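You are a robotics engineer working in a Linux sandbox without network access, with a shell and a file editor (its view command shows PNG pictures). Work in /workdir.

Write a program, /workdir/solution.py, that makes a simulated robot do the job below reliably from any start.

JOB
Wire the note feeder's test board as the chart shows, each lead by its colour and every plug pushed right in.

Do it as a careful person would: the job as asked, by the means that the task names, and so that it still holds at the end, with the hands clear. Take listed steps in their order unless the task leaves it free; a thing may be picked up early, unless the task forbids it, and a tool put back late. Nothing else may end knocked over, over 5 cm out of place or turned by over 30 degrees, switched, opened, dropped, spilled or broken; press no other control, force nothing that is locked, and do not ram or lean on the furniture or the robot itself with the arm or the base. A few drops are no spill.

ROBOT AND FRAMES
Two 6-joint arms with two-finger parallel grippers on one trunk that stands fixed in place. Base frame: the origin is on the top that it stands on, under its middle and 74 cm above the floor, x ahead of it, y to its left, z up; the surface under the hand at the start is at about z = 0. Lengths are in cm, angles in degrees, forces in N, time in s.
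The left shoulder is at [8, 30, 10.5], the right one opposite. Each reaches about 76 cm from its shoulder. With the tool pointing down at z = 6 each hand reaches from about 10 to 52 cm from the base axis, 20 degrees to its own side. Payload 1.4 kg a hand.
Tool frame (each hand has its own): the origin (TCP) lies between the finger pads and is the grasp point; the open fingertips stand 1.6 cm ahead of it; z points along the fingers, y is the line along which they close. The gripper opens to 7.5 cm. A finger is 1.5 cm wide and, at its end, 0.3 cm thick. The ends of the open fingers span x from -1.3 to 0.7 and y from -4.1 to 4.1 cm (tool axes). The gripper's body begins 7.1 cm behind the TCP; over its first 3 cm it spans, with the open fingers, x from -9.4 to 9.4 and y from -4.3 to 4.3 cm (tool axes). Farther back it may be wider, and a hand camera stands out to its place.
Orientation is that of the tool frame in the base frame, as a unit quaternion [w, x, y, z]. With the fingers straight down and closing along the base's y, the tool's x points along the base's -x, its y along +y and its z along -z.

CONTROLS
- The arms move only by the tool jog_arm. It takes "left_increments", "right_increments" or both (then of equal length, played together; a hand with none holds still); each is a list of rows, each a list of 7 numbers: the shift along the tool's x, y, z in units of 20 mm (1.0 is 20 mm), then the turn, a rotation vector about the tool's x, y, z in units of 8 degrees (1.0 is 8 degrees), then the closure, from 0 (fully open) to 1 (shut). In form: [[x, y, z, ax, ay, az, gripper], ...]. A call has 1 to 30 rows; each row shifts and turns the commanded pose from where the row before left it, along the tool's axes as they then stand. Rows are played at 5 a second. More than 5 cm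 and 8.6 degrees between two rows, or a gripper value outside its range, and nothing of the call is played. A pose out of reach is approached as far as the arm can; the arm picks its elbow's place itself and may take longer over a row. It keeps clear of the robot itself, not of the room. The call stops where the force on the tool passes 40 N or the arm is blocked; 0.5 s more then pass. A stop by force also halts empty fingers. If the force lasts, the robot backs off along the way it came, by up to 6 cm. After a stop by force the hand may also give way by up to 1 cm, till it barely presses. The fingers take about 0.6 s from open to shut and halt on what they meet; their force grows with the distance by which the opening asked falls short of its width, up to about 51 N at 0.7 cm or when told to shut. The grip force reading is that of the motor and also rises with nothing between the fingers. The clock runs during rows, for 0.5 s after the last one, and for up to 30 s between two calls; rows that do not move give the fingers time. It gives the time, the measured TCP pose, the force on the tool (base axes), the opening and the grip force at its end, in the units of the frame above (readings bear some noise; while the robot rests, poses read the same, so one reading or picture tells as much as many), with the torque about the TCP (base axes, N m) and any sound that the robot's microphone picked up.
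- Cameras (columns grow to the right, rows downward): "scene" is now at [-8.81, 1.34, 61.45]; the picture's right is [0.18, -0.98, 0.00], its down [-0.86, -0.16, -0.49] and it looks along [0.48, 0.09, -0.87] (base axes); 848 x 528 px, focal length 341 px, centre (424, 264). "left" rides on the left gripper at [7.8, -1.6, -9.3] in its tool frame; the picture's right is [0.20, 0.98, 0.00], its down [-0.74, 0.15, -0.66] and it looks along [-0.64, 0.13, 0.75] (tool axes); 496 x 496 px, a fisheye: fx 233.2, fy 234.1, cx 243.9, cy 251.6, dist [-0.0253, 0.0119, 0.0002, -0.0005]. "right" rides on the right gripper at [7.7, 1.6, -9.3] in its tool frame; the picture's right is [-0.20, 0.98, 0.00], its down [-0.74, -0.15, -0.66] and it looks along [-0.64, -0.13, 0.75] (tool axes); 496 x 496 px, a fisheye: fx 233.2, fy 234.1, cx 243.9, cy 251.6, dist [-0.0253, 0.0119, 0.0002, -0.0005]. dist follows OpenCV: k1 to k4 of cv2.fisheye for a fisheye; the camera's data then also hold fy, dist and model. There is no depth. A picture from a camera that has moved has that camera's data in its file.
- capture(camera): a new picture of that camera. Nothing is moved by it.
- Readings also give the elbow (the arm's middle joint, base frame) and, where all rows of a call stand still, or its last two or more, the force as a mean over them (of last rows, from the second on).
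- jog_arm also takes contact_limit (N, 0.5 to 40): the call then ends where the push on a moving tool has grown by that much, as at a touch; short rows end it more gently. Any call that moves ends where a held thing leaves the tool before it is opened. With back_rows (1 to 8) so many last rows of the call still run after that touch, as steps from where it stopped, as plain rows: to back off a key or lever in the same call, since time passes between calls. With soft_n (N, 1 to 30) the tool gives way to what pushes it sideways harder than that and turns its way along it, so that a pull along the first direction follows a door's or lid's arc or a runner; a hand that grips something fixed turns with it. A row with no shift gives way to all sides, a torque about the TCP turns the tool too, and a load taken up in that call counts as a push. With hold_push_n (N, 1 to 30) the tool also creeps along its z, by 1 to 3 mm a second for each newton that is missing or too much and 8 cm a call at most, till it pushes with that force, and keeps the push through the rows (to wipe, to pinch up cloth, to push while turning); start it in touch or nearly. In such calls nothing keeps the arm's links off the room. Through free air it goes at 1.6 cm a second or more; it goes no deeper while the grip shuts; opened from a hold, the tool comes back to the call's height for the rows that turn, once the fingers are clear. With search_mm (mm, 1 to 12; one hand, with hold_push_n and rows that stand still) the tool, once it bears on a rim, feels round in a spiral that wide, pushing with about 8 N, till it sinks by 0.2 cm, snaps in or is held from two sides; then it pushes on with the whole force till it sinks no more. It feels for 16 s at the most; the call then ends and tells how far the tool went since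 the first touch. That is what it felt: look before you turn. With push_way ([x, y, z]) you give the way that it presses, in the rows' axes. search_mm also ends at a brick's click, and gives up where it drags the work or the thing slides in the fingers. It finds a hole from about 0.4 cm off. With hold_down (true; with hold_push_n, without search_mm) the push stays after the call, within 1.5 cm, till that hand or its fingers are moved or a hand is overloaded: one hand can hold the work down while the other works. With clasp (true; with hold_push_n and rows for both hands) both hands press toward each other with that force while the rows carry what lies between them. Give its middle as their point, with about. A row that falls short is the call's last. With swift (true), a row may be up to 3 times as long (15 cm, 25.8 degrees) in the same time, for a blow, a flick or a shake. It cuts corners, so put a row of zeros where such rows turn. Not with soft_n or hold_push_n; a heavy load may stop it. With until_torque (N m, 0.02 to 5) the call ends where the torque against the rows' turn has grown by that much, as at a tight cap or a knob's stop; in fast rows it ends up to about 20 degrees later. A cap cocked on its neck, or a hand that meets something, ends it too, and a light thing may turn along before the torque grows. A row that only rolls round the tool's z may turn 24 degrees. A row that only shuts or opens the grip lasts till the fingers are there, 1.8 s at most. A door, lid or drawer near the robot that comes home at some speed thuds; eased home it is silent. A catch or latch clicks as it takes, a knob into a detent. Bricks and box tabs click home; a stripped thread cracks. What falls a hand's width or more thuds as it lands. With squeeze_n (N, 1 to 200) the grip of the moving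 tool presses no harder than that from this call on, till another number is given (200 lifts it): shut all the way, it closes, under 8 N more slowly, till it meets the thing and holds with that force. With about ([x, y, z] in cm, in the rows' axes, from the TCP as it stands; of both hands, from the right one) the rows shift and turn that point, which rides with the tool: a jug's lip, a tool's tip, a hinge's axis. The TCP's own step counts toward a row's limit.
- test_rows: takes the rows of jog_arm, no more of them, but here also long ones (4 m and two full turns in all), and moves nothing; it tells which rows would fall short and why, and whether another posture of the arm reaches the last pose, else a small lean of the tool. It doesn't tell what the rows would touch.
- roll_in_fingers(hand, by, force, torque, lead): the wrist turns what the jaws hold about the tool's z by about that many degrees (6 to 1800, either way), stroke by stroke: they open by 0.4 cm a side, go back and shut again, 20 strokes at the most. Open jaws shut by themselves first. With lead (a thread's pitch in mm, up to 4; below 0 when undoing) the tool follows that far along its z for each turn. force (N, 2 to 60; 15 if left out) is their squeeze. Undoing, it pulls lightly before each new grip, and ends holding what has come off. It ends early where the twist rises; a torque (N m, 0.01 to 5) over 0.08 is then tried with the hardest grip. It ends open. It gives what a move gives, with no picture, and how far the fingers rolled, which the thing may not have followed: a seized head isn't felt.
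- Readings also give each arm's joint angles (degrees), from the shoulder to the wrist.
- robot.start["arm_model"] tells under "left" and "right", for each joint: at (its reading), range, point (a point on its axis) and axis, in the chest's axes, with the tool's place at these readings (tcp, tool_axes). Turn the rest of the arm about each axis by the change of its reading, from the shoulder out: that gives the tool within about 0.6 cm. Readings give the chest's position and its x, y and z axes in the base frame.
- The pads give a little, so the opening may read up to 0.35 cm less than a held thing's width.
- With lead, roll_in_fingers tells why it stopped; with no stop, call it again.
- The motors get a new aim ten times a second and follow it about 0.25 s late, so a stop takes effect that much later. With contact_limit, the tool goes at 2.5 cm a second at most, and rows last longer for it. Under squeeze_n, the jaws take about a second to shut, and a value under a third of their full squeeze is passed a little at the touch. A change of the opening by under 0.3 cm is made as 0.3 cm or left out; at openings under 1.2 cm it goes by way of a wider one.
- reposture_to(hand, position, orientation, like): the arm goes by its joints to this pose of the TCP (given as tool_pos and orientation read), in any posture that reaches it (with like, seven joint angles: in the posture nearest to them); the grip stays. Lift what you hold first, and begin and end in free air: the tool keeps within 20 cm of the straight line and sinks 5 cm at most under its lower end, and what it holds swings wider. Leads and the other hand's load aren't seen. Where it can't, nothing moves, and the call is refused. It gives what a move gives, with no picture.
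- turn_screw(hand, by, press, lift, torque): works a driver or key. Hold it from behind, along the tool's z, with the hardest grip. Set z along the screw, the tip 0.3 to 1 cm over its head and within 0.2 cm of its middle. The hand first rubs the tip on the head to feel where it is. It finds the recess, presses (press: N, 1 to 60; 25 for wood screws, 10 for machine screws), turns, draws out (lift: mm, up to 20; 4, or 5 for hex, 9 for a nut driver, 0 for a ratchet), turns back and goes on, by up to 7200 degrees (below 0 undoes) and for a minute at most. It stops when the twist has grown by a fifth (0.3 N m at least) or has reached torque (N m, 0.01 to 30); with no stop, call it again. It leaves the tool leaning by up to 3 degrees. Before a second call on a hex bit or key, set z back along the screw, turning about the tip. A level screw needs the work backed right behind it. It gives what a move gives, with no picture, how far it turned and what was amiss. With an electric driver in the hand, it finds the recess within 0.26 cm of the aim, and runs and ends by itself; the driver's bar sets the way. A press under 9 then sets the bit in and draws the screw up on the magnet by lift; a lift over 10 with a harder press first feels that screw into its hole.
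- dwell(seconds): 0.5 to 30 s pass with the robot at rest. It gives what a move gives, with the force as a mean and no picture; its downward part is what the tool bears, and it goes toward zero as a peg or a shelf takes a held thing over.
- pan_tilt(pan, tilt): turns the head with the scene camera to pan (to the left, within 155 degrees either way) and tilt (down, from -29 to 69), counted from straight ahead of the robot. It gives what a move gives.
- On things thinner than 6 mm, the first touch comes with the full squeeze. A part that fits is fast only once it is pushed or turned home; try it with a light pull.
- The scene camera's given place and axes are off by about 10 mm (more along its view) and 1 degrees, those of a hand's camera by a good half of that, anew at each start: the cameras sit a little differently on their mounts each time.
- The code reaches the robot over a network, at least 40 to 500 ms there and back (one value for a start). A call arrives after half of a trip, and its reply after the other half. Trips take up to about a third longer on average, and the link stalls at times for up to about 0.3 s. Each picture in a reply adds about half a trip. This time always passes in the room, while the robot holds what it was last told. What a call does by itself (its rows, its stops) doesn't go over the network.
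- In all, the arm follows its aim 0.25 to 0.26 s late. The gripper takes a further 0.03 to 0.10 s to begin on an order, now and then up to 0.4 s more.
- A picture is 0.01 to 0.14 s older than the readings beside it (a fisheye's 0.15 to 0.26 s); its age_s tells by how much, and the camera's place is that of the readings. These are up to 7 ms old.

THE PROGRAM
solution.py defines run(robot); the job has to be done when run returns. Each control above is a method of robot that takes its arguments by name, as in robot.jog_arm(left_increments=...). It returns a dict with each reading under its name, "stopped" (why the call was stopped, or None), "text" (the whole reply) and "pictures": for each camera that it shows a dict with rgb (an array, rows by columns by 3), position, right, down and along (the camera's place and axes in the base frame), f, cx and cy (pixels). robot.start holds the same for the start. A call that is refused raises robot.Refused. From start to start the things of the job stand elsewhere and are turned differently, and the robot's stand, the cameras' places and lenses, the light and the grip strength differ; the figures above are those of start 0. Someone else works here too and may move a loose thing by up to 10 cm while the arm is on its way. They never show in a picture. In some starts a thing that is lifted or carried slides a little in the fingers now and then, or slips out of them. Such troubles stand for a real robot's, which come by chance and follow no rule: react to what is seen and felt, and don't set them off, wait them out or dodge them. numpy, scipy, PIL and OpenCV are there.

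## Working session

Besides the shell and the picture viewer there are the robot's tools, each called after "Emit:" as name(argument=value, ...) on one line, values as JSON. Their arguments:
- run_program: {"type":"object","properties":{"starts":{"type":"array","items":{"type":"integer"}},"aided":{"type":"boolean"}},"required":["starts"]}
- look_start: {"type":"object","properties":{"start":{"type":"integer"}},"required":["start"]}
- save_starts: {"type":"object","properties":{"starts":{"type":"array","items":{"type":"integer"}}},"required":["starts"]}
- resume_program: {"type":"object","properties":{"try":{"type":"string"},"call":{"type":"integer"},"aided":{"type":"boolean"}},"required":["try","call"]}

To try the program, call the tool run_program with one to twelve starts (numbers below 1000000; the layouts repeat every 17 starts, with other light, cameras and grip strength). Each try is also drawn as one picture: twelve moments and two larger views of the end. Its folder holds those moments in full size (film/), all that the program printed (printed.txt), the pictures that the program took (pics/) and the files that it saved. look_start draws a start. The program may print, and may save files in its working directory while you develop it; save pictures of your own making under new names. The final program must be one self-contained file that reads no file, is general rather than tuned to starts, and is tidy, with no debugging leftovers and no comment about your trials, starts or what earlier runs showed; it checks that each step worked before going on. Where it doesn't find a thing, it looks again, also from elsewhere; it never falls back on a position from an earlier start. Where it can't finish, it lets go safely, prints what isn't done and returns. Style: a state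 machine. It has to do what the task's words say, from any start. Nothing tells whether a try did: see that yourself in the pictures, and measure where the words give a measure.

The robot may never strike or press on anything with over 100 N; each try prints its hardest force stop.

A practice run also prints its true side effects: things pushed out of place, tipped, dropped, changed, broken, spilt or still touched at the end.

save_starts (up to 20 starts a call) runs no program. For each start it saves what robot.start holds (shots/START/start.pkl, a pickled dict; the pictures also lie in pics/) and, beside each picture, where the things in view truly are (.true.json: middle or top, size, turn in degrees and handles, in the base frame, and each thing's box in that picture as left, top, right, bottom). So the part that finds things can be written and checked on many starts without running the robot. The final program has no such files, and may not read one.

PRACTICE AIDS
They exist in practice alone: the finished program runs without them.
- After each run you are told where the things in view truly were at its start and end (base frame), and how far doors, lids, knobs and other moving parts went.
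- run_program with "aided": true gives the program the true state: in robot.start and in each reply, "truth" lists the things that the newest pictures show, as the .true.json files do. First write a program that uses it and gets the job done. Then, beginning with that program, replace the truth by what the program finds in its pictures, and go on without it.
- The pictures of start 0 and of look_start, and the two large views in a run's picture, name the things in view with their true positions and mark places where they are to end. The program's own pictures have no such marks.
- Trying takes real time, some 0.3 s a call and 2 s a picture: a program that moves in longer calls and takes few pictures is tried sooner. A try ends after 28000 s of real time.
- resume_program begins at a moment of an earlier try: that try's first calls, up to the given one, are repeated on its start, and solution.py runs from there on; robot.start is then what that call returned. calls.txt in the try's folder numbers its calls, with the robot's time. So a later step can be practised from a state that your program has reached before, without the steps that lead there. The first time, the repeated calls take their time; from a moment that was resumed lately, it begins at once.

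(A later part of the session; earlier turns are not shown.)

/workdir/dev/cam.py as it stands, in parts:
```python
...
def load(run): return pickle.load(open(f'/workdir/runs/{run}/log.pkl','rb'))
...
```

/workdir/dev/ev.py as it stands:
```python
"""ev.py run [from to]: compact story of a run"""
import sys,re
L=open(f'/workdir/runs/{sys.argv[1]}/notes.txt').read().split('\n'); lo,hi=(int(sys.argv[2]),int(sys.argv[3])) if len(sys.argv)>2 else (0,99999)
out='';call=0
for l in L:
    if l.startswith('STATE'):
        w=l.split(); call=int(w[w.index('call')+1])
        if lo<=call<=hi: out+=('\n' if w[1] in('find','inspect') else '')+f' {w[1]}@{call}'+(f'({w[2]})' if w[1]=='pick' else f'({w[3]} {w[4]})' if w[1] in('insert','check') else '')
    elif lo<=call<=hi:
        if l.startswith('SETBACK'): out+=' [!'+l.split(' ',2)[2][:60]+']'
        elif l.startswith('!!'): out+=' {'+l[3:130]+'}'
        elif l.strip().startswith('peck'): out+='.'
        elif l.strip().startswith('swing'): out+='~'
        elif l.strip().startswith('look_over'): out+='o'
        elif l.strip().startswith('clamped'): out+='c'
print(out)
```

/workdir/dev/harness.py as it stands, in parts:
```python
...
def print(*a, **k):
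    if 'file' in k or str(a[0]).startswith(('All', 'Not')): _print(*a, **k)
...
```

Emit:
run_program(starts=[513,517,521,522,523,524,525,526,527,528,529,531], aided=true)

```text
start 513: the program ran to its end; ended at 1173 s after 662 calls; force stops 0; side effects: none; picture: runs/053_start513/film.png
truly, at the start (base frame, cm): red lead middle [26.6, 5.8, 0.3]; red plug middle [35.9, 8.9, 0.6], turned 85.0 degrees; red plug middle [36.4, 4.9, 0.6], turned -79.0 degrees; yellow lead middle [26.8, 0.5, 0.3]; yellow plug middle [36.6, 1.0, 0.6], turned 78.0 degrees; yellow plug middle [35.9, -3.0, 0.6], turned -90.0 degrees; blue lead middle [40.7, 55.1, 0.3]; blue plug middle [41.2, 64.9, 0.6], turned 158.0 degrees; blue plug middle [45.1, 63.9, 0.6], turned 3.0 degrees; black lead middle [38.0, -10.7, 0.3]; black plug middle [44.7, -3.6, 0.6], turned 114.0 degrees; black plug middle [47.0, -6.8, 0.6], turned -43.0 degrees; test board middle [30.9, 32.2, 3.1], turned -88.0 degrees; wiring chart middle [61.3, 26.3, 13.3], turned -90.0 degrees
truly, at the end (base frame, cm): red lead middle [34.2, 40.5, 11.8]; red plug middle [27.6, 43.1, 5.8], turned 119.0 degrees; red plug middle [33.6, 43.3, 5.8], turned 180.0 degrees; yellow lead middle [26.9, 31.1, 13.2]; yellow plug middle [27.7, 39.1, 5.8], turned 55.0 degrees; yellow plug middle [28.2, 25.1, 5.8], turned -98.0 degrees; blue lead middle [30.6, 24.0, 11.9]; blue plug middle [34.3, 21.3, 5.8], turned 2.0 degrees; blue plug middle [28.3, 21.1, 5.8], turned -105.0 degrees; black lead middle [32.1, 31.7, 13.3]; black plug middle [34.2, 25.3, 5.8], turned 85.0 degrees; black plug middle [33.7, 39.3, 5.8], turned 65.0 degrees; test board middle [31.0, 32.2, 3.0], turned -88.0 degrees; yellow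 t-shirt middle [46.6, 87.8, 3.2], its own corners (two of the hem, then the upper outer ends) [[47.0, 79.9, 0.1], [46.2, 87.1, 0.1], [56.4, 92.7, 0.1], [38.9, 82.3, 0.1]], the middle of its top edge [48.8, 96.2, 0.5], 20% lying open
All eight plugs are in.

start 517: the program ran to its end; ended at 1474 s after 763 calls; force stops 1, the hardest at 41 N; side effects: none; picture: runs/053_start517/film.png
truly, at the start (base frame, cm): red lead middle [26.0, 5.7, 0.4]; red plug middle [34.8, 10.0, 0.6], turned 92.0 degrees; red plug middle [35.7, 6.1, 0.6], turned -73.0 degrees; yellow lead middle [26.2, 0.6, 0.3]; yellow plug middle [36.0, 1.0, 0.6], turned 76.0 degrees; yellow plug middle [35.3, -2.9, 0.6], turned -89.0 degrees; blue lead middle [41.8, 48.2, 0.3]; blue plug middle [37.0, 56.7, 0.6], turned 2.0 degrees; blue plug middle [40.8, 58.0, 0.6], turned 156.0 degrees; black lead middle [37.3, -11.8, 0.3]; black plug middle [46.6, -8.9, 0.6], turned 84.0 degrees; black plug middle [47.0, -12.9, 0.6], turned -73.0 degrees; test board middle [32.3, 32.4, 3.1], turned -97.0 degrees; wiring chart middle [61.0, 30.3, 13.3], turned -91.0 degrees
truly, at the end (base frame, cm): red lead middle [36.7, 41.8, 12.5]; red plug middle [29.9, 44.0, 5.8], turned 109.0 degrees; red plug middle [35.9, 43.4, 5.8], turned 155.0 degrees; yellow lead middle [28.6, 33.6, 14.3]; yellow plug middle [28.2, 26.1, 5.8], turned 46.0 degrees; yellow plug middle [29.5, 40.0, 5.8], turned 48.0 degrees; blue lead middle [30.7, 22.9, 11.0]; blue plug middle [33.8, 21.5, 5.8], turned 35.0 degrees; blue plug middle [27.9, 22.1, 5.8], turned -121.0 degrees; black lead middle [33.0, 32.5, 13.7]; black plug middle [34.2, 25.5, 5.8], turned 91.0 degrees; black plug middle [35.5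, 39.4, 5.8], turned 66.0 degrees; test board middle [31.9, 32.7, 3.0], turned -95.0 degrees; yellow t-shirt middle [46.6, 87.8, 3.2], its own corners (two of the hem, then the upper outer ends) [[47.0, 79.9, 0.1], [46.2, 87.1, 0.1], [56.4, 92.7, 0.1], [38.9, 82.3, 0.1]], the middle of its top edge [48.8, 96.2, 0.5], 20% lying open
All eight plugs are in.

start 521: the program ran to its end; ended at 1277 s after 674 calls; force stops 0; side effects: none; picture: runs/053_start521/film.png
truly, at the start (base frame, cm): red lead middle [20.0, -0.7, 0.3]; red plug middle [28.6, 3.8, 0.6], turned 95.0 degrees; red plug middle [29.7, 0.0, 0.6], turned -63.0 degrees; yellow lead middle [22.0, -7.2, 0.3]; yellow plug middle [31.3, -4.3, 0.6], turned 85.0 degrees; yellow plug middle [31.7, -8.2, 0.6], turned -73.0 degrees; blue lead middle [40.1, 44.3, 0.3]; blue plug middle [36.7, 53.5, 0.6], turned 159.0 degrees; blue plug middle [40.7, 54.0, 0.6], turned 14.0 degrees; black lead middle [25.0, -15.3, 0.3]; black plug middle [34.1, -11.8, 0.6], turned 88.0 degrees; black plug middle [34.7, -15.8, 0.6], turned -69.0 degrees; test board middle [29.9, 26.6, 3.0], turned -78.0 degrees; wiring chart middle [55.3, 25.3, 13.3], turned -89.0 degrees
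truly, at the end (base frame, cm): red lead middle [32.4, 35.6, 11.5]; red plug middle [24.8, 36.7, 5.8], turned 17.0 degrees; red plug middle [30.7, 38.0, 5.8], turned 2.0 degrees; yellow lead middle [26.3, 25.8, 12.7]; yellow plug middle [25.6, 32.8, 5.8], turned 59.0 degrees; yellow plug middle [28.4, 19.1, 5.8], turned -127.0 degrees; blue lead middle [30.9, 18.2, 13.1]; blue plug middle [35.1, 16.4, 5.8], turned 13.0 degrees; blue plug middle [29.2, 15.2, 5.8], turned -124.0 degrees; black lead middle [37.2, 28.8, 11.7]; black plug middle [31.5, 34.0, 5.8], turned 69.0 degrees; black plug middle [34.3, 20.3, 5.8], turned -34.0 degrees; test board middle [29.9, 26.6, 3.0], turned -78.0 degrees; yellow t-shirt middle [41.6, 82.8, 3.2], its own corners (two of the hem, then the upper outer ends) [[42.0, 74.9, 0.1], [41.2, 82.1, 0.1], [51.4, 87.7, 0.1], [33.9, 77.3, 0.1]], the middle of its top edge [43.8, 91.2, 0.5], 20% lying open; wiring chart middle [55.3, 25.3, 13.3], turned -89.0 degrees
All eight plugs are in.

start 522: the program ran to its end; ended at 1113 s after 680 calls; force stops 0; side effects: none; picture: runs/053_start522/film.png
truly, at the start (base frame, cm): red lead middle [25.2, -1.8, 0.3]; red plug middle [33.6, 3.1, 0.6], turned 101.0 degrees; red plug middle [34.9, -0.6, 0.6], turned -67.0 degrees; yellow lead middle [27.9, -6.7, 0.3]; yellow plug middle [37.5, -4.5, 0.6], turned 87.0 degrees; yellow plug middle [37.5, -8.5, 0.6], turned -82.0 degrees; blue lead middle [40.5, 52.2, 0.3]; blue plug middle [36.3, 61.0, 0.6], turned -178.0 degrees; blue plug middle [40.2, 61.9, 0.6], turned 25.0 degrees; black lead middle [34.9, -18.4, 0.3]; black plug middle [43.3, -13.4, 0.6], turned 98.0 degrees; black plug middle [44.6, -17.2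, 0.6], turned -59.0 degrees; test board middle [30.0, 26.2, 3.0], turned -100.0 degrees; wiring chart middle [59.5, 21.3, 13.3], turned -87.0 degrees
truly, at the end (base frame, cm): red lead middle [34.9, 39.6, 12.0]; red plug middle [29.0, 37.6, 5.8], turned -15.0 degrees; red plug middle [34.9, 36.5, 5.8], turned -58.0 degrees; yellow lead middle [27.1, 27.3, 14.5]; yellow plug middle [25.9, 19.8, 5.8], turned 60.0 degrees; yellow plug middle [28.3, 33.6, 5.8], turned 47.0 degrees; blue lead middle [28.9, 17.9, 11.7]; blue plug middle [31.1, 14.8, 5.8], turned -8.0 degrees; blue plug middle [25.2, 15.9, 5.8], turned -99.0 degrees; black lead middle [31.5, 25.5, 13.6]; black plug middle [31.8, 18.8, 5.8], turned 85.0 degrees; black plug middle [34.2, 32.6, 5.8], turned 51.0 degrees; test board middle [30.0, 26.2, 3.0], turned -100.0 degrees; yellow t-shirt middle [46.6, 82.8, 3.2], its own corners (two of the hem, then the upper outer ends) [[47.0, 74.9, 0.1], [46.2, 82.1, 0.1], [56.4, 87.7, 0.1], [38.9, 77.3, 0.1]], the middle of its top edge [48.8, 91.2, 0.5], 20% lying open
All eight plugs are in.

start 523: the program ran to its end; ended at 1154 s after 689 calls; force stops 0; side effects: none; picture: runs/053_start523/film.png
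truly, at the start (base frame, cm): red lead middle [29.0, 6.6, 0.3]; red plug middle [38.4, 9.0, 0.6], turned 82.0 degrees; red plug middle [38.7, 5.0, 0.6], turned -69.0 degrees; yellow lead middle [27.3, 0.4, 0.3]; yellow plug middle [37.1, 1.4, 0.6], turned -27.0 degrees; yellow plug middle [36.6, -2.6, 0.6], turned -117.0 degrees; blue lead middle [36.8, 62.3, 0.3]; blue plug middle [36.3, 72.0, 0.6], turned 160.0 degrees; blue plug middle [40.3, 71.4, 0.6], turned 2.0 degrees; black lead middle [39.4, -3.6, 0.3]; black plug middle [49.1, -3.7, 0.6], turned 62.0 degrees; black plug middle [48.2, -7.6, 0.6], turned -87.0 degrees; test board middle [33.8, 31.6, 3.0], turned -76.0 degrees; wiring chart middle [60.9, 33.2, 13.3], turned -91.0 degrees
truly, at the end (base frame, cm): red lead middle [35.1, 42.6, 13.3]; red plug middle [28.2, 41.6, 5.8], turned 40.0 degrees; red plug middle [34.0, 43.0, 5.8], turned -3.0 degrees; yellow lead middle [31.2, 30.9, 14.7]; yellow plug middle [29.2, 37.7, 5.8], turned -111.0 degrees; yellow plug middle [32.6, 24.1, 5.8], turned -106.0 degrees; blue lead middle [39.7, 20.3, 7.3]; blue plug middle [39.4, 21.7, 5.8], turned 16.0 degrees; blue plug middle [33.5, 20.2, 5.8], turned -88.0 degrees; black lead middle [35.8, 32.0, 14.2]; black plug middle [38.4, 25.6, 5.8], turned 84.0 degrees; black plug middle [35.0, 39.1, 5.8], turned 70.0 degrees; test board middle [33.8, 31.6, 3.0], turned -76.0 degrees; wiring chart middle [60.9, 33.2, 13.3], turned -91.0 degrees; yellow t-shirt middle [46.6, 87.8, 3.2], its own corners (two of the hem, then the upper outer ends) [[47.0, 79.9, 0.1], [46.2, 87.1, 0.1], [56.4, 92.7, 0.1], [38.9, 82.3, 0.1]], the middle of its top edge [48.8, 96.2, 0.5], 20% lying open
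All eight plugs are in.

start 524: the program ran to its end; ended at 1158 s after 713 calls; force stops 0; side effects: none; picture: runs/053_start524/film.png
truly, at the start (base frame, cm): red lead middle [24.5, 1.0, 0.3]; red plug middle [34.1, 2.8, 0.6], turned 76.0 degrees; red plug middle [34.0, -1.2, 0.6], turned -79.0 degrees; yellow lead middle [27.5, -6.7, 0.3]; yellow plug middle [37.0, -4.3, 0.6], turned -103.0 degrees; yellow plug middle [37.1, -8.3, 0.6], turned 170.0 degrees; blue lead middle [40.8, 46.3, 0.3]; blue plug middle [38.8, 55.9, 0.6], turned 177.0 degrees; blue plug middle [42.9, 56.1, 0.6], turned 179.0 degrees; black lead middle [34.9, -7.1, 0.3]; black plug middle [44.1, -10.8, 0.6], turned -123.0 degrees; black plug middle [41.7, -14.1, 0.6], turned -123.0 degrees; test board middle [31.8, 24.9, 3.1], turned -101.0 degrees; wiring chart middle [59.1, 23.8, 13.3], turned -89.0 degrees
truly, at the end (base frame, cm): red lead middle [37.1, 38.5, 12.1]; red plug middle [31.0, 36.2, 5.8], turned 2.0 degrees; red plug middle [36.9, 35.1, 5.8], turned -19.0 degrees; yellow lead middle [32.4, 25.1, 12.9]; yellow plug middle [27.5, 18.6, 5.8], turned 175.0 degrees; yellow plug middle [30.2, 32.3, 5.8], turned -102.0 degrees; blue lead middle [31.9, 16.9, 11.9]; blue plug middle [32.7, 13.5, 5.8], turned -9.0 degrees; blue plug middle [26.8, 14.6, 5.8], turned -110.0 degrees; black lead middle [32.8, 25.2, 13.2]; black plug middle [33.4, 17.4, 5.8], turned 88.0 degrees; black plug middle [36.1, 31.2, 5.8], turned 75.0 degrees; test board middle [31.8, 24.9, 3.0], turned -101.0 degrees; yellow t-shirt middle [46.6, 82.8, 3.2], its own corners (two of the hem, then the upper outer ends) [[47.0, 74.9, 0.1], [46.2, 82.1, 0.1], [56.4,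 87.7, 0.1], [38.9, 77.3, 0.1]], the middle of its top edge [48.8, 91.2, 0.5], 20% lying open
All eight plugs are in.

start 525: the program ran to its end; ended at 1344 s after 719 calls; force stops 0; side effects: none; picture: runs/053_start525/film.png
truly, at the start (base frame, cm): red lead middle [24.1, 9.3, 0.3]; red plug middle [33.8, 10.3, 0.6], turned 73.0 degrees; red plug middle [33.4, 6.3, 0.6], turned -85.0 degrees; yellow lead middle [24.4, -2.6, 0.3]; yellow plug middle [33.3, 1.2, 0.6], turned 83.0 degrees; yellow plug middle [34.1, -2.8, 0.6], turned -174.0 degrees; blue lead middle [42.7, 57.7, 0.3]; blue plug middle [36.3, 65.0, 0.6], turned -162.0 degrees; blue plug middle [39.7, 67.0, 0.6], turned 41.0 degrees; black lead middle [35.0, -3.1, 0.3]; black plug middle [41.9, 3.7, 0.6], turned 107.0 degrees; black plug middle [44.0, 0.3, 0.6], turned -44.0 degrees; test board middle [32.9, 32.3, 3.0], turned -82.0 degrees; wiring chart middle [59.8, 26.1, 13.3], turned -90.0 degrees
truly, at the end (base frame, cm): red lead middle [36.5, 41.8, 10.4]; red plug middle [28.3, 42.7, 5.8], turned 36.0 degrees; red plug middle [34.3, 43.6, 5.8], turned -8.0 degrees; yellow lead middle [30.7, 32.1, 14.5]; yellow plug middle [28.9, 38.8, 5.8], turned -121.0 degrees; yellow plug middle [31.0, 24.9, 5.8], turned -98.0 degrees; blue lead middle [33.3, 23.7, 12.3]; blue plug middle [37.5, 21.8, 5.8], turned 11.0 degrees; blue plug middle [31.6, 20.9, 5.8], turned -39.0 degrees; black lead middle [34.4, 32.6, 14.1]; black plug middle [36.9, 25.8, 5.8], turned 80.0 degrees; black plug middle [34.9, 39.6, 5.8], turned 92.0 degrees; test board middle [32.9, 32.3, 3.0], turned -82.0 degrees; yellow t-shirt middle [46.6, 87.8, 3.2], its own corners (two of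 the hem, then the upper outer ends) [[47.0, 79.9, 0.1], [46.2, 87.1, 0.1], [56.4, 92.7, 0.1], [38.9, 82.3, 0.1]], the middle of its top edge [48.8, 96.2, 0.5], 20% lying open
All eight plugs are in.

start 526: the program ran to its end; ended at 1307 s after 691 calls; force stops 0; side effects: none; picture: runs/053_start526/film.png
truly, at the start (base frame, cm): red lead middle [23.3, 5.6, 0.3]; red plug middle [32.6, 8.5, 0.6], turned 85.0 degrees; red plug middle [33.0, 4.5, 0.6], turned -75.0 degrees; yellow lead middle [27.9, -1.5, 0.3]; yellow plug middle [37.5, 0.5, 0.6], turned 86.0 degrees; yellow plug middle [37.5, -3.5, 0.6], turned -79.0 degrees; blue lead middle [38.7, 53.1, 0.3]; blue plug middle [43.1, 61.9, 0.6], turned 108.0 degrees; blue plug middle [46.3, 59.4, 0.6], turned 63.0 degrees; black lead middle [36.9, 0.6, 0.3]; black plug middle [46.4, 2.8, 0.6], turned -84.0 degrees; black plug middle [46.5, -1.2, 0.6], turned -86.0 degrees; test board middle [30.8, 33.4, 3.1], turned -92.0 degrees; wiring chart middle [59.2, 31.0, 13.3], turned -88.0 degrees
truly, at the end (base frame, cm): red lead middle [36.2, 42.3, 9.9]; red plug middle [28.4, 44.5, 5.8], turned 26.0 degrees; red plug middle [34.4, 44.2, 5.8], turned -20.0 degrees; yellow lead middle [29.4, 33.7, 14.3]; yellow plug middle [27.7, 26.5, 5.8], turned 85.0 degrees; yellow plug middle [28.2, 40.5, 5.8], turned 58.0 degrees; blue lead middle [30.9, 24.9, 12.2]; blue plug middle [33.5, 22.3, 5.8], turned -7.0 degrees; blue plug middle [27.5, 22.5, 5.8], turned -80.0 degrees; black lead middle [31.8, 33.5, 13.6]; black plug middle [33.7, 26.3, 5.8], turned 92.0 degrees; black plug middle [34.2, 40.2, 5.8], turned 98.0 degrees; test board middle [31.0, 33.4, 3.0], turned -92.0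 degrees; wiring chart middle [59.2, 31.0, 13.3], turned -88.0 degrees; yellow t-shirt middle [46.6, 87.8, 3.2], its own corners (two of the hem, then the upper outer ends) [[47.0, 79.9, 0.1], [46.2, 87.1, 0.1], [56.4, 92.7, 0.1], [38.9, 82.3, 0.1]], the middle of its top edge [48.8, 96.2, 0.5], 20% lying open
All eight plugs are in.

start 527: the program ran to its end; ended at 1383 s after 801 calls; force stops 0; side effects: none; picture: runs/053_start527/film.png
truly, at the start (base frame, cm): red lead middle [20.0, -0.1, 0.3]; red plug middle [28.6, 4.3, 0.6], turned 99.0 degrees; red plug middle [29.8, 0.5, 0.6], turned 79.0 degrees; yellow lead middle [24.0, -5.8, 0.3]; yellow plug middle [33.4, -3.3, 0.6], turned 76.0 degrees; yellow plug middle [33.5, -7.3, 0.6], turned -80.0 degrees; blue lead middle [38.6, 50.1, 0.3]; blue plug middle [38.3, 59.9, 0.6], turned 156.0 degrees; blue plug middle [42.3, 59.1, 0.6], turned -2.0 degrees; black lead middle [18.3, -19.7, 0.3]; black plug middle [25.5, -13.2, 0.6], turned 109.0 degrees; black plug middle [27.6, -16.6, 0.6], turned -48.0 degrees; wiring chart middle [54.0, 24.4, 13.3], turned -91.0 degrees; test board middle [24.2, 28.9, 3.0], turned -91.0 degrees
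truly, at the end (base frame, cm): red lead middle [28.9, 37.9, 8.7]; red plug middle [21.5, 40.0, 5.8], turned 18.0 degrees; red plug middle [27.5, 39.9, 5.8], turned -20.0 degrees; yellow lead middle [26.1, 29.2, 8.8]; yellow plug middle [21.1, 22.0, 5.8], turned 40.0 degrees; yellow plug middle [21.4, 36.0, 5.8], turned -41.0 degrees; blue lead middle [23.7, 20.0, 12.5]; blue plug middle [27.0, 17.8, 5.8], turned -2.0 degrees; blue plug middle [21.0, 18.0, 5.8], turned -101.0 degrees; black lead middle [30.7, 29.2, 10.8]; black plug middle [27.1, 21.9, 5.8], turned -50.0 degrees; black plug middle [27.4, 35.8, 5.8], turned 51.0 degrees; test board middle [24.2, 28.9, 3.0], turned -91.0 degrees; yellow t-shirt middle [41.6, 82.8, 3.2], its own corners (two of the hem, then the upper outer ends) [[42.0, 74.9, 0.1], [41.2, 82.1, 0.1], [51.4, 87.7, 0.1], [33.9, 77.3, 0.1]], the middle of its top edge [43.8, 91.2, 0.5], 20% lying open; wiring chart middle [54.0, 24.4, 13.3], turned -91.0 degrees
All eight plugs are in.

start 528: the program ran to its end; ended at 1355 s after 749 calls; force stops 1, the hardest at 40 N; side effects: none; picture: runs/053_start528/film.png
truly, at the start (base frame, cm): red lead middle [26.6, 7.7, 0.3]; red plug middle [36.5, 8.8, 0.6], turned 70.0 degrees; red plug middle [35.7, 5.9, 0.6], turned 29.0 degrees; yellow lead middle [28.1, -0.2, 0.3]; yellow plug middle [37.8, 1.1, 0.6], turned 85.0 degrees; yellow plug middle [37.5, -2.9, 0.6], turned -79.0 degrees; blue lead middle [30.8, 51.6, 0.3]; blue plug middle [33.5, 61.1, 0.6], turned 76.0 degrees; blue plug middle [37.0, 59.3, 0.6], turned 112.0 degrees; black lead middle [37.5, 2.2, 0.3]; black plug middle [47.4, 2.8, 0.6], turned 72.0 degrees; black plug middle [46.7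, -1.1, 0.6], turned 48.0 degrees; test board middle [29.1, 31.9, 3.1], turned -103.0 degrees; wiring chart middle [59.2, 28.7, 13.3], turned -88.0 degrees
truly, at the end (base frame, cm): red lead middle [36.6, 41.4, 11.2]; red plug middle [28.7, 43.3, 5.8], turned 15.0 degrees; red plug middle [34.5, 42.0, 5.8], turned -29.0 degrees; yellow lead middle [30.4, 32.3, 12.2]; yellow plug middle [24.7, 25.7, 5.8], turned 101.0 degrees; yellow plug middle [27.8, 39.4, 5.8], turned -14.0 degrees; blue lead middle [25.9, 25.3, 11.2]; blue plug middle [29.7, 20.5, 5.8], turned 12.0 degrees; blue plug middle [23.8, 21.8, 5.8], turned -52.0 degrees; black lead middle [31.3, 32.3, 13.6]; black plug middle [30.6, 24.4, 5.8], turned 102.0 degrees; black plug middle [33.6, 38.1, 5.8], turned 53.0 degrees; test board middle [29.2, 31.9, 3.0], turned -103.0 degrees; wiring chart middle [59.2, 28.7, 13.3], turned -88.0 degrees; yellow t-shirt middle [46.6, 87.8, 3.2], its own corners (two of the hem, then the upper outer ends) [[47.0, 79.9, 0.1], [46.2, 87.1, 0.1], [56.4, 92.7, 0.1], [38.9, 82.3, 0.1]], the middle of its top edge [48.8, 96.2, 0.5], 20% lying open
All eight plugs are in.

start 529: the program ran to its end; ended at 1174 s after 696 calls; force stops 0; side effects: none; picture: runs/053_start529/film.png
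truly, at the start (base frame, cm): red lead middle [29.1, 7.1, 0.3]; red plug middle [38.8, 8.1, 0.6], turned 73.0 degrees; red plug middle [38.3, 4.1, 0.6], turned -85.0 degrees; yellow lead middle [27.2, -2.1, 0.3]; yellow plug middle [36.6, 0.6, 0.6], turned 83.0 degrees; yellow plug middle [36.9, -3.4, 0.6], turned -74.0 degrees; blue lead middle [41.1, 59.9, 0.3]; blue plug middle [43.9, 69.3, 0.6], turned 140.0 degrees; blue plug middle [47.4, 67.3, 0.6], turned -17.0 degrees; black lead middle [28.2, -12.6, 0.3]; black plug middle [37.1, -8.5, 0.6], turned 92.0 degrees; black plug middle [38.0, -12.4, 0.6], turned -65.0 degrees; test board middle [30.6, 32.2, 3.0], turned -97.0 degrees; wiring chart middle [59.9, 34.1, 13.3], turned -84.0 degrees
truly, at the end (base frame, cm): red lead middle [36.4, 44.8, 11.9]; red plug middle [29.0, 43.5, 5.8], turned 32.0 degrees; red plug middle [34.9, 42.7, 5.8], turned -15.0 degrees; yellow lead middle [29.2, 32.7, 14.1]; yellow plug middle [26.8, 25.6, 5.8], turned 96.0 degrees; yellow plug middle [28.5, 39.5, 5.8], turned 48.0 degrees; blue lead middle [28.6, 23.9, 12.0]; blue plug middle [32.2, 20.9, 5.8], turned -35.0 degrees; blue plug middle [26.3, 21.6, 5.8], turned -93.0 degrees; black lead middle [32.1, 32.2, 13.6]; black plug middle [32.7, 24.9, 5.8], turned 101.0 degrees; black plug middle [34.4, 38.7, 5.8], turned 91.0 degrees; test board middle [30.6, 32.2, 3.0], turned -97.0 degrees; wiring chart middle [59.9, 34.1, 13.3], turned -84.0 degrees; yellow t-shirt middle [46.6, 87.8, 3.2], its own corners (two of the hem, then the upper outer ends) [[47.0, 79.9, 0.1], [46.2, 87.1, 0.1], [56.4, 92.7, 0.1], [38.9, 82.3, 0.1]], the middle of its top edge [48.8, 96.2, 0.5], 20% lying open
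All eight plugs are in.

start 531: the program ran to its end; ended at 1183 s after 728 calls; force stops 0; side effects: none; picture: runs/053_start531/film.png
truly, at the start (base frame, cm): red lead middle [26.3, 6.3, 0.3]; red plug middle [36.0, 7.5, 0.6], turned 74.0 degrees; red plug middle [35.7, 3.5, 0.6], turned -84.0 degrees; yellow lead middle [28.2, -1.7, 0.3]; yellow plug middle [37.7, 0.5, 0.6], turned 80.0 degrees; yellow plug middle [37.8, -3.5, 0.6], turned -78.0 degrees; blue lead middle [48.4, 62.1, 0.3]; blue plug middle [41.4, 68.9, 0.6], turned -157.0 degrees; blue plug middle [44.7, 71.1, 0.6], turned 46.0 degrees; black lead middle [34.5, -10.3, 0.3]; black plug middle [43.8, -7.3, 0.6], turned 85.0 degrees; black plug middle [44.2, -11.3, 0.6], turned -72.0 degrees; test board middle [31.4, 31.5, 3.0], turned -97.0 degrees; wiring chart middle [59.5, 27.5, 13.3], turned -84.0 degrees
truly, at the end (base frame, cm): red lead middle [36.1, 44.3, 13.0]; red plug middle [29.8, 42.8, 5.8], turned 12.0 degrees; red plug middle [35.7, 42.0, 5.8], turned -18.0 degrees; yellow lead middle [32.9, 31.7, 12.1]; yellow plug middle [27.6, 24.9, 5.8], turned 68.0 degrees; yellow plug middle [29.3, 38.8, 5.8], turned -16.0 degrees; blue lead middle [29.7, 23.3, 11.9]; blue plug middle [33.1, 20.2, 5.8], turned -8.0 degrees; blue plug middle [27.1, 20.9, 5.8], turned -82.0 degrees; black lead middle [31.1, 32.1, 11.9]; black plug middle [33.6, 24.2, 5.8], turned 100.0 degrees; black plug middle [35.2, 38.1, 5.8], turned 65.0 degrees; test board middle [31.4, 31.5, 3.0], turned -97.0 degrees; wiring chart middle [59.5, 27.5, 13.3], turned -84.0 degrees; yellow t-shirt middle [46.6, 87.8, 3.2], its own corners (two of the hem, then the upper outer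 ends) [[47.0, 79.9, 0.1], [46.2, 87.1, 0.1], [56.4, 92.7, 0.1], [38.9, 82.3, 0.1]], the middle of its top edge [48.8, 96.2, 0.5], 20% lying open
All eight plugs are in.
```

```bash
cd /workdir; for d in runs/053_*; do echo "== $d"; grep -E "SETBACK|!! (shed|stopped|reach|reposture)|moved|STATE (check|retake|rake)" $d/notes.txt | cut -c1-170; echo "miss>1.6: $(grep '!! miss' $d/notes.txt | python3 -c "
import sys,re,math
for l in sys.stdin:
    m=re.search(r'miss (\w+) \[(.*?)\].* (\d+)$',l); v=[float(x) for x in m[2].split()]
    if math.hypot(*v)>1.6: print(m[1],round(math.hypot(*v),1),'@',m[3],end='; ')
")"; done
```

```text
== runs/053_start513
miss>1.6: 
== runs/053_start517
SETBACK insert the pin does not enter socket BUTTON IN
!! stopped stopped in row 3 (left hand): the force on the tool passed its limit at 41 N (the readings are from after the stop); the commanded pose is now the measured one
SETBACK present the left arm was stopped on its way
SETBACK present the left arm was stopped on its way
miss>1.6: left 1.6 @ 488; left 3.4 @ 592; left 3.0 @ 594; left 2.6 @ 598; left 2.5 @ 600; 
== runs/053_start521
!! reach ['left hand out of reach, approached as far as the arm can']
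STATE rake blue MOTOR + call 590 t 1128.8
miss>1.6: 
== runs/053_start522
!! reach ['left hand out of reach, approached as far as the arm can']
miss>1.6: left 2.6 @ 652; 
== runs/053_start523
!! reach ['left hand out of reach, approached as far as the arm can']
!! reach ['left hand out of reach, approached as far as the arm can']
miss>1.6: 
== runs/053_start524
SETBACK pick the left hand shut to 0.0 cm, not on a plug's body
miss>1.6: 
== runs/053_start525
SETBACK insert the pin does not enter socket BUTTON OUT
miss>1.6: left 3.3 @ 656; 
== runs/053_start526
miss>1.6: 
== runs/053_start527
SETBACK insert the pin does not enter socket MOTOR -
SETBACK approach the left hand cannot get at socket MOTOR -
!! reach ['right hand out of reach, approached as far as the arm can']
SETBACK find no loose yellow plug is to be seen
miss>1.6: 
== runs/053_start528
!! stopped stopped in row 2 (left hand): the force on the tool passed its limit at 40 N (the readings are from after the stop); the commanded pose is now the measured one
SETBACK find no loose yellow plug is to be seen
SETBACK pick the left hand shut to 0.0 cm, not on a plug's body
SETBACK pick the left hand shut to 0.0 cm, not on a plug's body
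miss>1.6: 
== runs/053_start529
miss>1.6: 
== runs/053_start531
!! stopped stopped in row 14 (left hand): the arm was blocked; the commanded pose is now the measured one
SETBACK find the left arm was stopped on its way
miss>1.6: left 1.7 @ 630; left 2.4 @ 632; 
```

```bash
cd /workdir; show(){ awk -v a=$2 -v b=$3 '/^STATE/{for(i=1;i<=NF;i++) if($i=="call") c=$(i+1)} c>=a && c<=b' runs/053_start$1/notes.txt | grep -v -E "settle|observe" | cut -c1-200; }; echo 517; show 517 560 640; echo 531; show 531 600 650; echo 522; show 522 640 653; echo 525; show 525 630 657
```

```text
517
STATE release red SWITCH IN call 572 t 1111.6
STATE review red SWITCH IN call 576 t 1117.2
STATE find red SWITCH IN call 576 t 1117.2
!! miss left [-0.27  0.03 -1.25] [-0.04  0.21  2.2  -0.87  0.49  0.01] 577
    board 0.39 0.39 [-1.23  0.16  0.  ]
  look_over left [39.14 57.59  0.  ] 578 {'blue': [([37.1, 56.9, 0.6], 1.95), ([41.0, 58.2, 0.6], 1.92), ([38.4, 52.8, 0.6], 1.22)]}
STATE pick blue SWITCH IN call 578 t 1121.4
  pick left [37.13 56.94  0.56] [-0.3   0.95  0.03] -1 0 173.91 cost -0.27 False
    belief left [37.17 56.92  0.46] [-0.3   0.95  0.04] truth [ 0.08  0.11 -0.14]
    belief left [37.27 56.9   0.56] [-0.3   0.95  0.  ] truth [ 0.09  0.2  -0.04]
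    down [-0.21  0.01 -0.04] [1.4 0.3 5.3]
    load [-0.87 -0.01  1.04] 171.23 -0.01 width 1.12 quality 0.22 0.24
STATE present blue SWITCH IN call 591 t 1144.9
  swing [40.98 58.16  0.56] [29.77 -1.01  0.  ] [33.91  1.    0.  ]
!! miss left [-0.97 -1.15 -3.08] [ 0.37  1.33  2.77  3.34  0.49 -0.87] 592
!! miss left [-0.79 -0.95 -2.74] [ 0.19  1.41  2.14  3.01  0.06 -0.77] 594
SETBACK present the left arm was stopped on its way
STATE recover blue SWITCH IN call 595 t 1154.4
STATE present blue SWITCH IN call 597 t 1156.6
  swing [40.98 58.16  0.56] [29.77 -1.01  0.  ] [33.91  1.    0.  ]
!! miss left [-0.71 -1.05 -2.28] [ 0.34  1.79  0.46  4.06  0.09 -0.29] 598
!! miss left [-0.58 -0.68 -2.32] [ 0.03  1.55  1.27  2.72 -0.2  -0.29] 600
SETBACK present the left arm was stopped on its way
STATE recover blue SWITCH IN call 601 t 1163.7
STATE fetch blue SWITCH IN call 603 t 1165.8
!! miss left [0.53 0.85 0.01] [-0.22  0.92 -1.69 -0.74 -0.35  0.2 ] 604
!! miss left [0.54 0.91 0.44] [-0.15  0.34 -1.88 -0.25 -0.19 -0.  ] 605
STATE find blue SWITCH IN call 607 t 1176.8
    board 0.1 0.0 [-1.46 -0.47  0.  ]
  look_over left [26.54 61.44  0.  ] 609 {'blue': [([24.9, 62.7, 0.6], 1.72), ([50.2, 54.0, 0.8], 1.7)]}
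    board 0.1 0.0 [-1.13 -0.73  0.  ]
  look_over left [24.91 62.66  0.59] 611 {'blue': [([24.9, 62.8, 0.6], 1.76)]}
STATE pick blue SWITCH IN call 611 t 1184.7
  pick left [24.88 62.78  0.64] [ 0.19  0.98 -0.04] -1 0 177.98 cost 0.78 False
    belief left [24.96 62.83  0.66] [ 0.18  0.98 -0.04] truth [ 0.04 -1.34  0.06]
    belief left [24.96 62.83  0.64] [ 0.17  0.99 -0.03] truth [ 0.04 -1.33  0.03]
    down [-0.05 -0.02  0.03] [-0.3 -0.7  5. ]
    load [-0.97 -0.    1.16] 172.18 -0.0 width 1.12 quality 0.24 0.24
STATE present blue SWITCH IN call 624 t 1204.2
  swing [23.38 54.93  0.92] [29.77 -1.01  0.  ] [33.91  1.    0.  ]
!! miss left [ 0.39 -0.45 -0.86] [ 0.39  0.79 -0.11  0.87  0.89  0.12] 628
  station [31.6   7.17 19.22] -97.48 [-0.77  0.1   0.63] [-0.28  0.15 -0.39  0.12  0.33]
STATE clamp blue SWITCH IN call 630 t 1233.5
    load [-0.98  0.    1.14] 171.36 -0.01 width 1.12 quality 0.27 0.27
    left belief [31.64  7.1  19.15] [-0.13 -0.99 -0.02] truth [-0.38  0.55  0.05]
    right belief [31.66  7.12 19.11] [-0.15 -0.99 -0.  ]
    right belief [31.63  7.18 19.13] [-0.15 -0.99 -0.  ]
    clamped 0.2 [-1.4 -3.5 -0.3] [ 1.3 -1.6  1.3]
531
STATE approach blue SWITCH IN call 601 t 980.4
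  swing [27.31 -3.01  0.  ] [27.31 -3.01  0.  ] [34.  3.  0.]
  approach 267.14 [ 24.35 -17.42 119.    45.19  97.48  11.85]
STATE insert blue MOTOR + call 607 t 1001.2
    load [0.31 0.01 1.12] 64.71 -0.0 width 1.09 quality 0.37 0.39
    board 0.48 0.48 [ 0.04 -0.3   0.  ]
    hole [ 0.06  0.09 -0.  ]
    peck [0.49 0.74 0.  ] depth 0.07 [-1.1  0.   7.9] truth (array([0.21, 0.09, 4.  ]), 2)
    miss [0.58 0.66 0.  ] True tilt [1.   0.35] truth (array([-0.67,  0.69,  0.  ]), 2)
    peck [-0.08  0.08  0.  ] depth 0.33 [-1.1 -0.6  4.8] truth (array([-0.67,  0.69,  0.  ]), 2)
    cord 613 [0.]
STATE seat blue MOTOR + call 613 t 1012.3
    push 6 True [-0.12 -0.04 -0.73] [-1.3  0.5  7. ] set()
    push 10 True [-0.27 -0.12 -0.88] [-2.1  1.6 11.9] set()
    push 14 True [-0.48 -0.12 -1.09] [-0.7 -1.1 17.4] set()
    push 18 True [-0.7  -0.07 -1.56] [-0.7  1.  19.1] set()
    push 22 True [-1.03 -0.11 -2.1 ] [-0.1 -1.7 22.5] {'snap'}
    push 26 True [-1.11 -0.15 -2.19] [ 0.6 -1.4 24.7] {'snap'}
    push 30 True [-1.22 -0.22 -2.28] [ 0.2 -0.9 28. ] {'snap'}
    push 34 True [-1.35 -0.32 -2.35] [ 1.4 -1.6 30.7] {'snap'}
    eased [-0.3  -0.28 -1.39] [0.6 1.3 5.5]
    released {'snap'} (array([ 0.01,  0.06, -1.4 ]), 1)
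STATE release blue MOTOR + call 625 t 1027.6
!! miss left [-0.78  0.07 -0.84] [ 0.05  0.23  1.45  0.32 -0.87  0.04] 626
!! miss left [-0.52  0.07 -0.94] [-0.33  0.82  1.25  0.28 -1.08 -0.22] 627
!! miss left [-0.43 -0.01 -0.93] [-0.21  0.78  1.27  0.3  -1.04 -0.21] 628
STATE review blue MOTOR + call 629 t 1032.0
STATE find blue MOTOR + call 629 t 1032.0
!! miss left [ 0.33 -1.53 -0.68] [ 0.39 -0.47  3.11 -5.2  -1.91  0.32] 630
!! miss left [ 1.65 -1.6   0.49] [-0.16 -0.08 -0.32 -5.49 -0.46 -0.36] 632
SETBACK find the left arm was stopped on its way
STATE recover blue MOTOR + call 633 t 1039.4
STATE review blue MOTOR + call 638 t 1047.5
STATE find blue MOTOR + call 638 t 1047.5
    board 0.46 0.46 [0.89 0.11 0.  ]
  look_over left [27.63 -0.51  0.  ] 641 {}
!! miss left [ 0.95 -0.43  0.11] [-0.18  0.01 -0.32 -2.51 -0.08 -0.16] 642
    board 0.36 0.36 [ 1.23 -0.15  0.  ]
  look_over left [27.81  0.96  0.  ] 643 {}
    board 0.41 0.39 [3.01 0.08 0.  ]
  look_over left [ 31.27 -11.57   0.  ] 645 {'blue': [([35.6, 8.7, 0.7], 1.73)]}
    board 0.59 0.6 [0.56 0.37 0.  ]
  look_over left [35.58  8.7   0.71] 647 {'blue': [([35.5, 7.9, 0.6], 1.79), ([36.3, 11.3, 0.6], 1.2)]}
STATE pick blue MOTOR + call 647 t 1067.1
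  pick left [35.48  7.94  0.58] [-0.15 -0.99  0.02] -1 0 -179.04 cost 0.44 False
    belief left [35.34  7.9   1.01] [-0.17 -0.95 -0.25] truth [ 0.02  0.01 -0.13]
    belief left [35.39  7.72  1.08] [-0.13 -0.93 -0.35] truth [ 0.18  0.09 -0.07]
    down [ 0.11 -0.01 -0.1 ] [-0.8  0.6  0.4]
    load [-0.81  0.02  0.95] 158.2 -0.02 width 1.12 quality 0.27 0.27
522
STATE approach blue MOTOR + call 651 t 1068.0
!! miss left [-1.64 -0.24 -2.06] [-0.14  1.83  2.44  1.79 -4.78  0.03] 652
  approach 280.11 [ 44.14 -20.75 121.53  56.95 108.75  40.54]
525
STATE regrasp blue MOTOR + call 637 t 1187.4
    belief left [33.78  8.12 23.71] [-0.11 -0.99 -0.  ] truth [-0.08 -0.19  0.2 ]
    belief left [33.94  8.14 23.63] [-0.11 -0.99  0.  ] truth [-0.08 -0.04  0.13]
    belief left [33.87  8.06 23.65] [-0.11 -0.99  0.  ] truth [-0.01 -0.12  0.05]
    load [0.27 0.01 1.18] 59.93 0.01 width 1.13 quality 0.62 0.63
STATE approach blue MOTOR + call 655 t 1213.1
!! miss left [-1.83 -0.83 -2.58] [ 0.65  2.53  2.18  3.02 -4.15  0.48] 656
  approach -88.49 [ 24.74 -16.51 120.45  50.36 106.16  33.13]
!! miss left [0.89 0.18 0.42] [-0.42  0.19 -0.49 -1.5   1.06 -0.59] 659
```

```bash
cd /workdir; cat dev/pv.py | head -30; cat dev/story.sh; grep -n -B12 -A6 "!! stopped" runs/053_start528/notes.txt runs/053_start517/notes.txt | grep -v observe | cut -d- -f3- | cut -c1-170
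```

```text
"""pv.py run calls [-s scale -c cols -k crop]: pictures of these calls"""
import sys,glob,os,pickle,argparse,numpy as np
from PIL import Image, ImageDraw
sys.path.insert(0,'/workdir/dev'); from mont import mont
ap=argparse.ArgumentParser(); ap.add_argument('run'); ap.add_argument('calls'); ap.add_argument('-c',type=int,default=4); ap.add_argument('-s',type=float,default=0.7); ap.add_argument('-k',default=None); ap.add_argument('-g',type=float,default=0.7); ap.add_argument('-m',default='left,right,scene')
a=ap.parse_args(); d=glob.glob(f'/workdir/runs/{a.run}')[0]; log=pickle.load(open(d+'/log.pkl','rb'))
want=set()
for part in a.calls.split(','):
    lo,_,hi=part.partition('-'); want|=set(range(int(lo),int(hi or lo)+1))
ims=[]
for c in a.m.split(','):
    files=sorted(glob.glob(f'{d}/pics/*_{c}.png'),key=lambda f:int(os.path.basename(f).split('_')[0]))
    calls=[i for i,(n,kw,r) in enumerate(log) if c in r.get('pictures',{})]
    for i,f in zip(calls,files[len(files)-len(calls):]):
        if i in want:
            x=np.array(Image.open(f).convert('RGB'))/255.
            if c!='scene': x=np.rot90(x,2)
            im=Image.fromarray((x**a.g*255).astype(np.uint8))
            if a.k: im=im.crop(eval(a.k))
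            ImageDraw.Draw(im).text((3,3),f'{i} {c}',fill=(255,255,0)); ims.append((i,np.array(im)))
ims.sort(key=lambda t:t[0]); mont([x for _,x in ims],cols=a.c,scale=a.s,out='/tmp/m.png'); print([i for i,_ in ims])
#!/bin/bash
# story.sh NNN : setbacks and board moves of each start of a run
cd /workdir
for r in $(ls runs | grep ^$1); do echo "== $r"; python3 dev/ev.py $r | sed -E 's/ (present|clamp|regrasp|approach|seat|find|recover|inspect|survey|calibrate|plan)@[0-9]+//g' | grep -a '\[!\|{\|retake\|fetch' | cut -c1-${2:-300}; done
python3 dev/drag.py $(ls runs | grep ^$1) | grep -B1 MOVED
    peck [-0.1   0.02  0.  ] depth -0.01 [-1.6  0.3  9.1] truth (array([-0.34,  0.18,  0.  ]), 0)
    miss [0.06 0.12 0.  ] True tilt [0.79 1.34] truth (array([-0.13,  0.13,  0.  ]), 1)
    peck [-0.17 -0.14  0.  ] depth 0.31 [0.9 0.2 5.9] truth (array([-0.13,  0.13,  0.  ]), 1)
    cord 202 [0.11 0.   0.   0.  ]
STATE seat black MOTOR - call 202 t 393.8
    push 6 True [-0.09 -0.05 -0.73] [-0.7  0.4  9. ] set()
    push 10 True [-0.15 -0.08 -0.98] [ 0.2  1.  13.5] set()
    push 14 True [-0.21 -0.1  -1.13] [-0.2 -1.3 18. ] set()
    push 18 True [-0.33 -0.05 -1.58] [ 0.9 -1.7 20.2] {'snap'}
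    push 22 True [-0.58  0.02 -1.91] [ 1.7 -1.  22.7] {'snap'}
    push 26 True [-0.63  0.03 -1.96] [ 1.2 -0.7 24.3] {'snap'}
runs/053_start528/notes.txt:224:!! stopped stopped in row 2 (left hand): the force on the tool passed its limit at 40 N (the readings are from after the stop); the comman
    push 30 False [-0.06 -0.02 -1.37] [-0.3 -0.4  2.1] {'snap'}
    eased [-0.02  0.04 -1.32] [ 0.8 -0.6  0.5]
    released {'snap'} (array([-0.01,  0.05, -1.4 ]), 0)
STATE release black MOTOR - call 213 t 406.9
STATE review black MOTOR - call 216 t 411.3
STATE find black MOTOR - call 216 t 411.3

    miss [0.7  0.63 0.  ] True tilt [-0.23  0.22] truth (array([-0.71,  0.76,  0.1 ]), 3)
    peck [-0.21  0.12  0.  ] depth 0.06 [-0.6  0.3  8.4] truth (array([-0.71,  0.76,  0.1 ]), 3)
    miss [-0.31  0.06  0.  ] False tilt [-0.33  0.62] truth (array([ 0.  , -0.16,  0.  ]), 4)
    peck [-0.04  0.09  0.  ] depth 0.37 [0.  1.4 4.8] truth (array([ 0.  , -0.16,  0.  ]), 4)
    cord 550 [0. 0.]
STATE seat red SWITCH IN call 550 t 1079.3
    push 6 True [-0.06 -0.04 -0.74] [-1.1 -2.7  7.7] set()
    push 10 True [-0.08  0.02 -0.81] [-0.3 -0.9 14.6] set()
    push 14 True [-0.14  0.01 -0.95] [-0.1 -1.2 17. ] set()
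    push 18 True [-0.29 -0.06 -1.28] [ 0.  -0.1 20.8] set()
    push 22 True [-0.45 -0.16 -1.53] [-2.4 -0.6 24. ] set()
runs/053_start517/notes.txt:604:!! stopped stopped in row 3 (left hand): the force on the tool passed its limit at 41 N (the readings are from after the stop); the comman
    push 26 False [-0.08 -0.06 -1.02] [-1.9 -1.   3.3] set()
    eased [-0.03 -0.03 -0.95] [-1.4 -0.6  0.5]
    truth (array([-0.03,  0.13, -0.8 ]), 2)
    push 6 True [-0.07  0.02 -1.09] [-0.4 -0.5 10.4] set()
    push 10 True [-0.1   0.04 -1.24] [-0.7 -0.7 16.1] set()
    push 14 True [-0.19  0.03 -1.55] [-1.  -2.  16.7] {'snap'}
```

```bash
cd /workdir; python3 - <<'E'
import pickle,numpy as np
np.set_printoptions(suppress=True,precision=1,linewidth=200)
for run,a,b in (('053_start531',624,643),('053_start517',588,607)):
    log=pickle.load(open(f'runs/{run}/log.pkl','rb')); print(run)
    for i in range(a,b):
        n,kw,r=log[i]
        if 'left_tool_pos' in r: print(i,n,len(kw.get('left_increments',[])),np.array(r['left_tool_pos']),np.array(r['left_joint angles']),np.array(r['left_force']),np.array(r['left_ft_torque']),r.get('stopped') and r['stopped'][:50], r.get('heard'))
E
python3 dev/pv.py 053_start531 610-650 -c 4 -s 0.6
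```

```text
053_start531
624 jog_arm 3 [29.8 19.5 10.6] [ 25.1 -18.7   0.  126.   45.   95.4  12.9] [-1.6  1.8 -3.7] [ 0.  -0.1 -0. ] None None
626 jog_arm 1 [29.1 19.5 11.4] [ 25.1 -18.5   0.  123.6  49.3  94.5  12.9] [-1.7  1.5 -2.4] [-0.  -0.1 -0. ] None None
627 jog_arm 2 [29.4 19.7 15.3] [ 24.4 -17.2   0.  113.8  58.1  94.3  12.5] [-2.4 -0.3 -1.2] [ 0.  -0.1  0. ] None None
628 jog_arm 3 [29.5 19.6 19.3] [ 24.5 -15.2   0.  103.   66.9  94.3  12.5] [-2.4  0.5 -3.4] [-0. -0.  0.] None None
629 jog_arm 3 [29.7 19.7 23.3] [ 24.1 -12.2   0.   91.2  75.4  94.1  12.2] [-1.3  1.1 -2.3] [-0.  -0.1  0. ] None None
630 jog_arm 14 [36.9 -7.5 17.1] [45.  41.1  0.  39.5 78.5 85.6 50.1] [-2.5  2.5 -4. ] [-0.2 -0.2  0. ] None None
631 reposture_to 0 [37.1 -7.6 17.3] [45.  41.1  0.  39.3 78.1 85.8 50.1] [-3.2  3.  -3.3] [-0.1 -0.1 -0. ] None None
632 jog_arm 3 [38.5 -7.3 18.5] [44.1 41.4  0.  36.3 78.1 87.2 49.3] [ 0.4 -1.  -1.1] [-0.3 -0.3  0.1] None None
633 jog_arm 5 [38.3 -3.2 19.9] [41.3 34.7  0.  43.4 79.  87.8 43.9] [ 1.4 -3.   1.9] [-0.  0.  0.] None None
634 jog_arm 1 [38.3 -3.2 19.9] [41.3 34.7  0.  43.4 79.  87.8 43.9] [ 2.6 -2.3  2.7] [0. 0. 0.] None None
635 jog_arm 0 [38.3 -3.2 19.9] [41.3 34.7  0.  43.4 79.  87.8 43.9] [ 3.4 -2.7  2.7] [-0.   0.1  0.1] None None
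636 jog_arm 1 [38.3 -3.2 19.9] [41.3 34.7  0.  43.4 79.  87.8 43.9] [ 3.  -3.   2.2] [-0.  0.  0.] None None
637 jog_arm 1 [39.6 -4.3 22.4] [41.2 36.   0.  36.6 78.5 87.7 43.6] [-2.   0.8 -1.8] [-0.3 -0.3  0.1] None None
638 jog_arm 21 [23.4 54.2 16.4] [-54.3   7.8   0.   86.3  77.   90.2   0.4] [-1.3 -1.7  0. ] [0.  0.  0.1] None None
639 jog_arm 30 [33.2 -1.5 12.8] [36.2 26.1  0.  77.1 68.4 70.8 70.2] [ 1.   1.8 -0.2] [ 0.  0. -0.] None None
640 jog_arm 1 [33.2 -1.5 12.8] [36.2 26.1  0.  77.1 68.4 70.7 70.2] [-1.4  1.1 -0.8] [ 0.  0. -0.] None None
642 jog_arm 6 [37.8  0.8 17.4] [29.8 29.5  0.  61.6 80.3 71.  79.9] [-3.2  1.5 -3. ] [-0.2 -0.2 -0. ] None None
053_start517
588 jog_arm 1 [37.1 55.4  1.8] [-42.4  33.4   0.   84.9  59.2  96.   65.1] [0.7 0.7 3.7] [0.  0.1 0. ] None None
589 jog_arm 4 [37.3 54.   4.7] [-40.8  32.2   0.   80.1  67.4  95.9  65.8] [ 0.4 -0.7 -3.6] [ 0.1 -0.1 -0. ] None None
590 jog_arm 1 [37.3 54.   4.7] [-40.9  32.2   0.   80.1  67.3  95.8  65.8] [-0.4 -1.4 -3.6] [ 0.1 -0.  -0. ] None None
592 jog_arm 9 [42.  58.  22.3] [-44.1  31.8   0.   43.4  82.5  86.6  64.3] [-0.9 -2.5 -6.9] [0.1 0.  0. ] None None
593 reposture_to 0 [41.8 57.7 21.9] [-44.   31.9   0.   43.8  83.3  86.7  64.2] [2.  1.8 2.5] [-0. -0. -0.] None None
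594 jog_arm 6 [42.2 58.2 22.6] [-44.3  32.    0.   42.7  82.1  86.   64.5] [ 0.4 -2.7 -6.9] [ 0.   0.1 -0. ] None None
595 jog_arm 8 [42.  58.1 18.8] [-43.8  31.9   0.   50.8  78.4  87.7  64.8] [-2.9 -1.5 -3.1] [ 0.  -0.1 -0. ] None None
596 jog_arm 1 [42.  58.1 18.8] [-43.8  31.9   0.   50.8  78.4  87.7  64.8] [-0.3  0.3  0.6] [-0.   0.  -0.1] None None
597 jog_arm 0 [42.  58.1 18.8] [-43.8  31.9   0.   50.8  78.4  87.7  64.8] [-0.8 -0.4  0.2] [-0. -0. -0.] None None
598 jog_arm 4 [42.3 58.1 23. ] [-44.2  32.3   0.   41.2  83.1  86.2  65. ] [-1.1 -4.2 -7.7] [ 0.1  0.  -0. ] None None
599 reposture_to 0 [41.9 57.6 22.7] [-44.   32.4   0.   41.2  84.6  86.3  64.9] [-1.   0.  -1.5] [-0.  0. -0.] None None
600 jog_arm 5 [42.4 58.5 23. ] [-44.5  31.9   0.   42.2  81.6  85.9  64.9] [ 4.9  3.  -1. ] [0.  0.2 0. ] None None
601 jog_arm 8 [42.3 58.7 19.9] [-44.5  31.5   0.   49.7  77.4  86.8  64.8] [0.2 0.2 1.4] [-0. -0.  0.] None None
602 jog_arm 1 [42.3 58.7 19.8] [-44.5  31.5   0.   49.7  77.4  86.8  64.8] [0.4 0.4 1. ] [-0.  -0.1  0. ] None None
603 jog_arm 0 [42.3 58.7 19.8] [-44.5  31.5   0.   49.7  77.4  86.8  64.8] [1.1 0.5 1.4] [-0.1 -0.   0. ] None None
604 jog_arm 24 [26.1 60.1  9.6] [-57.2  29.3   0.   74.1  75.6  88.8   3.5] [0.8 0.4 0.8] [-0.  0.  0.] None None
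605 jog_arm 7 [26.3 60.1  3. ] [-56.9  31.1   0.   86.5  61.1  88.8   3.1] [0.  1.4 1.7] [-0.  0.  0.] None None
606 jog_arm 1 [26.3 60.   2.7] [-56.8  31.5   0.   86.5  61.1  88.8   3.1] [2.2 2.8 0.4] [-0.   0.   0.1] None None
[611, 613, 625, 641, 643, 645, 647]
```

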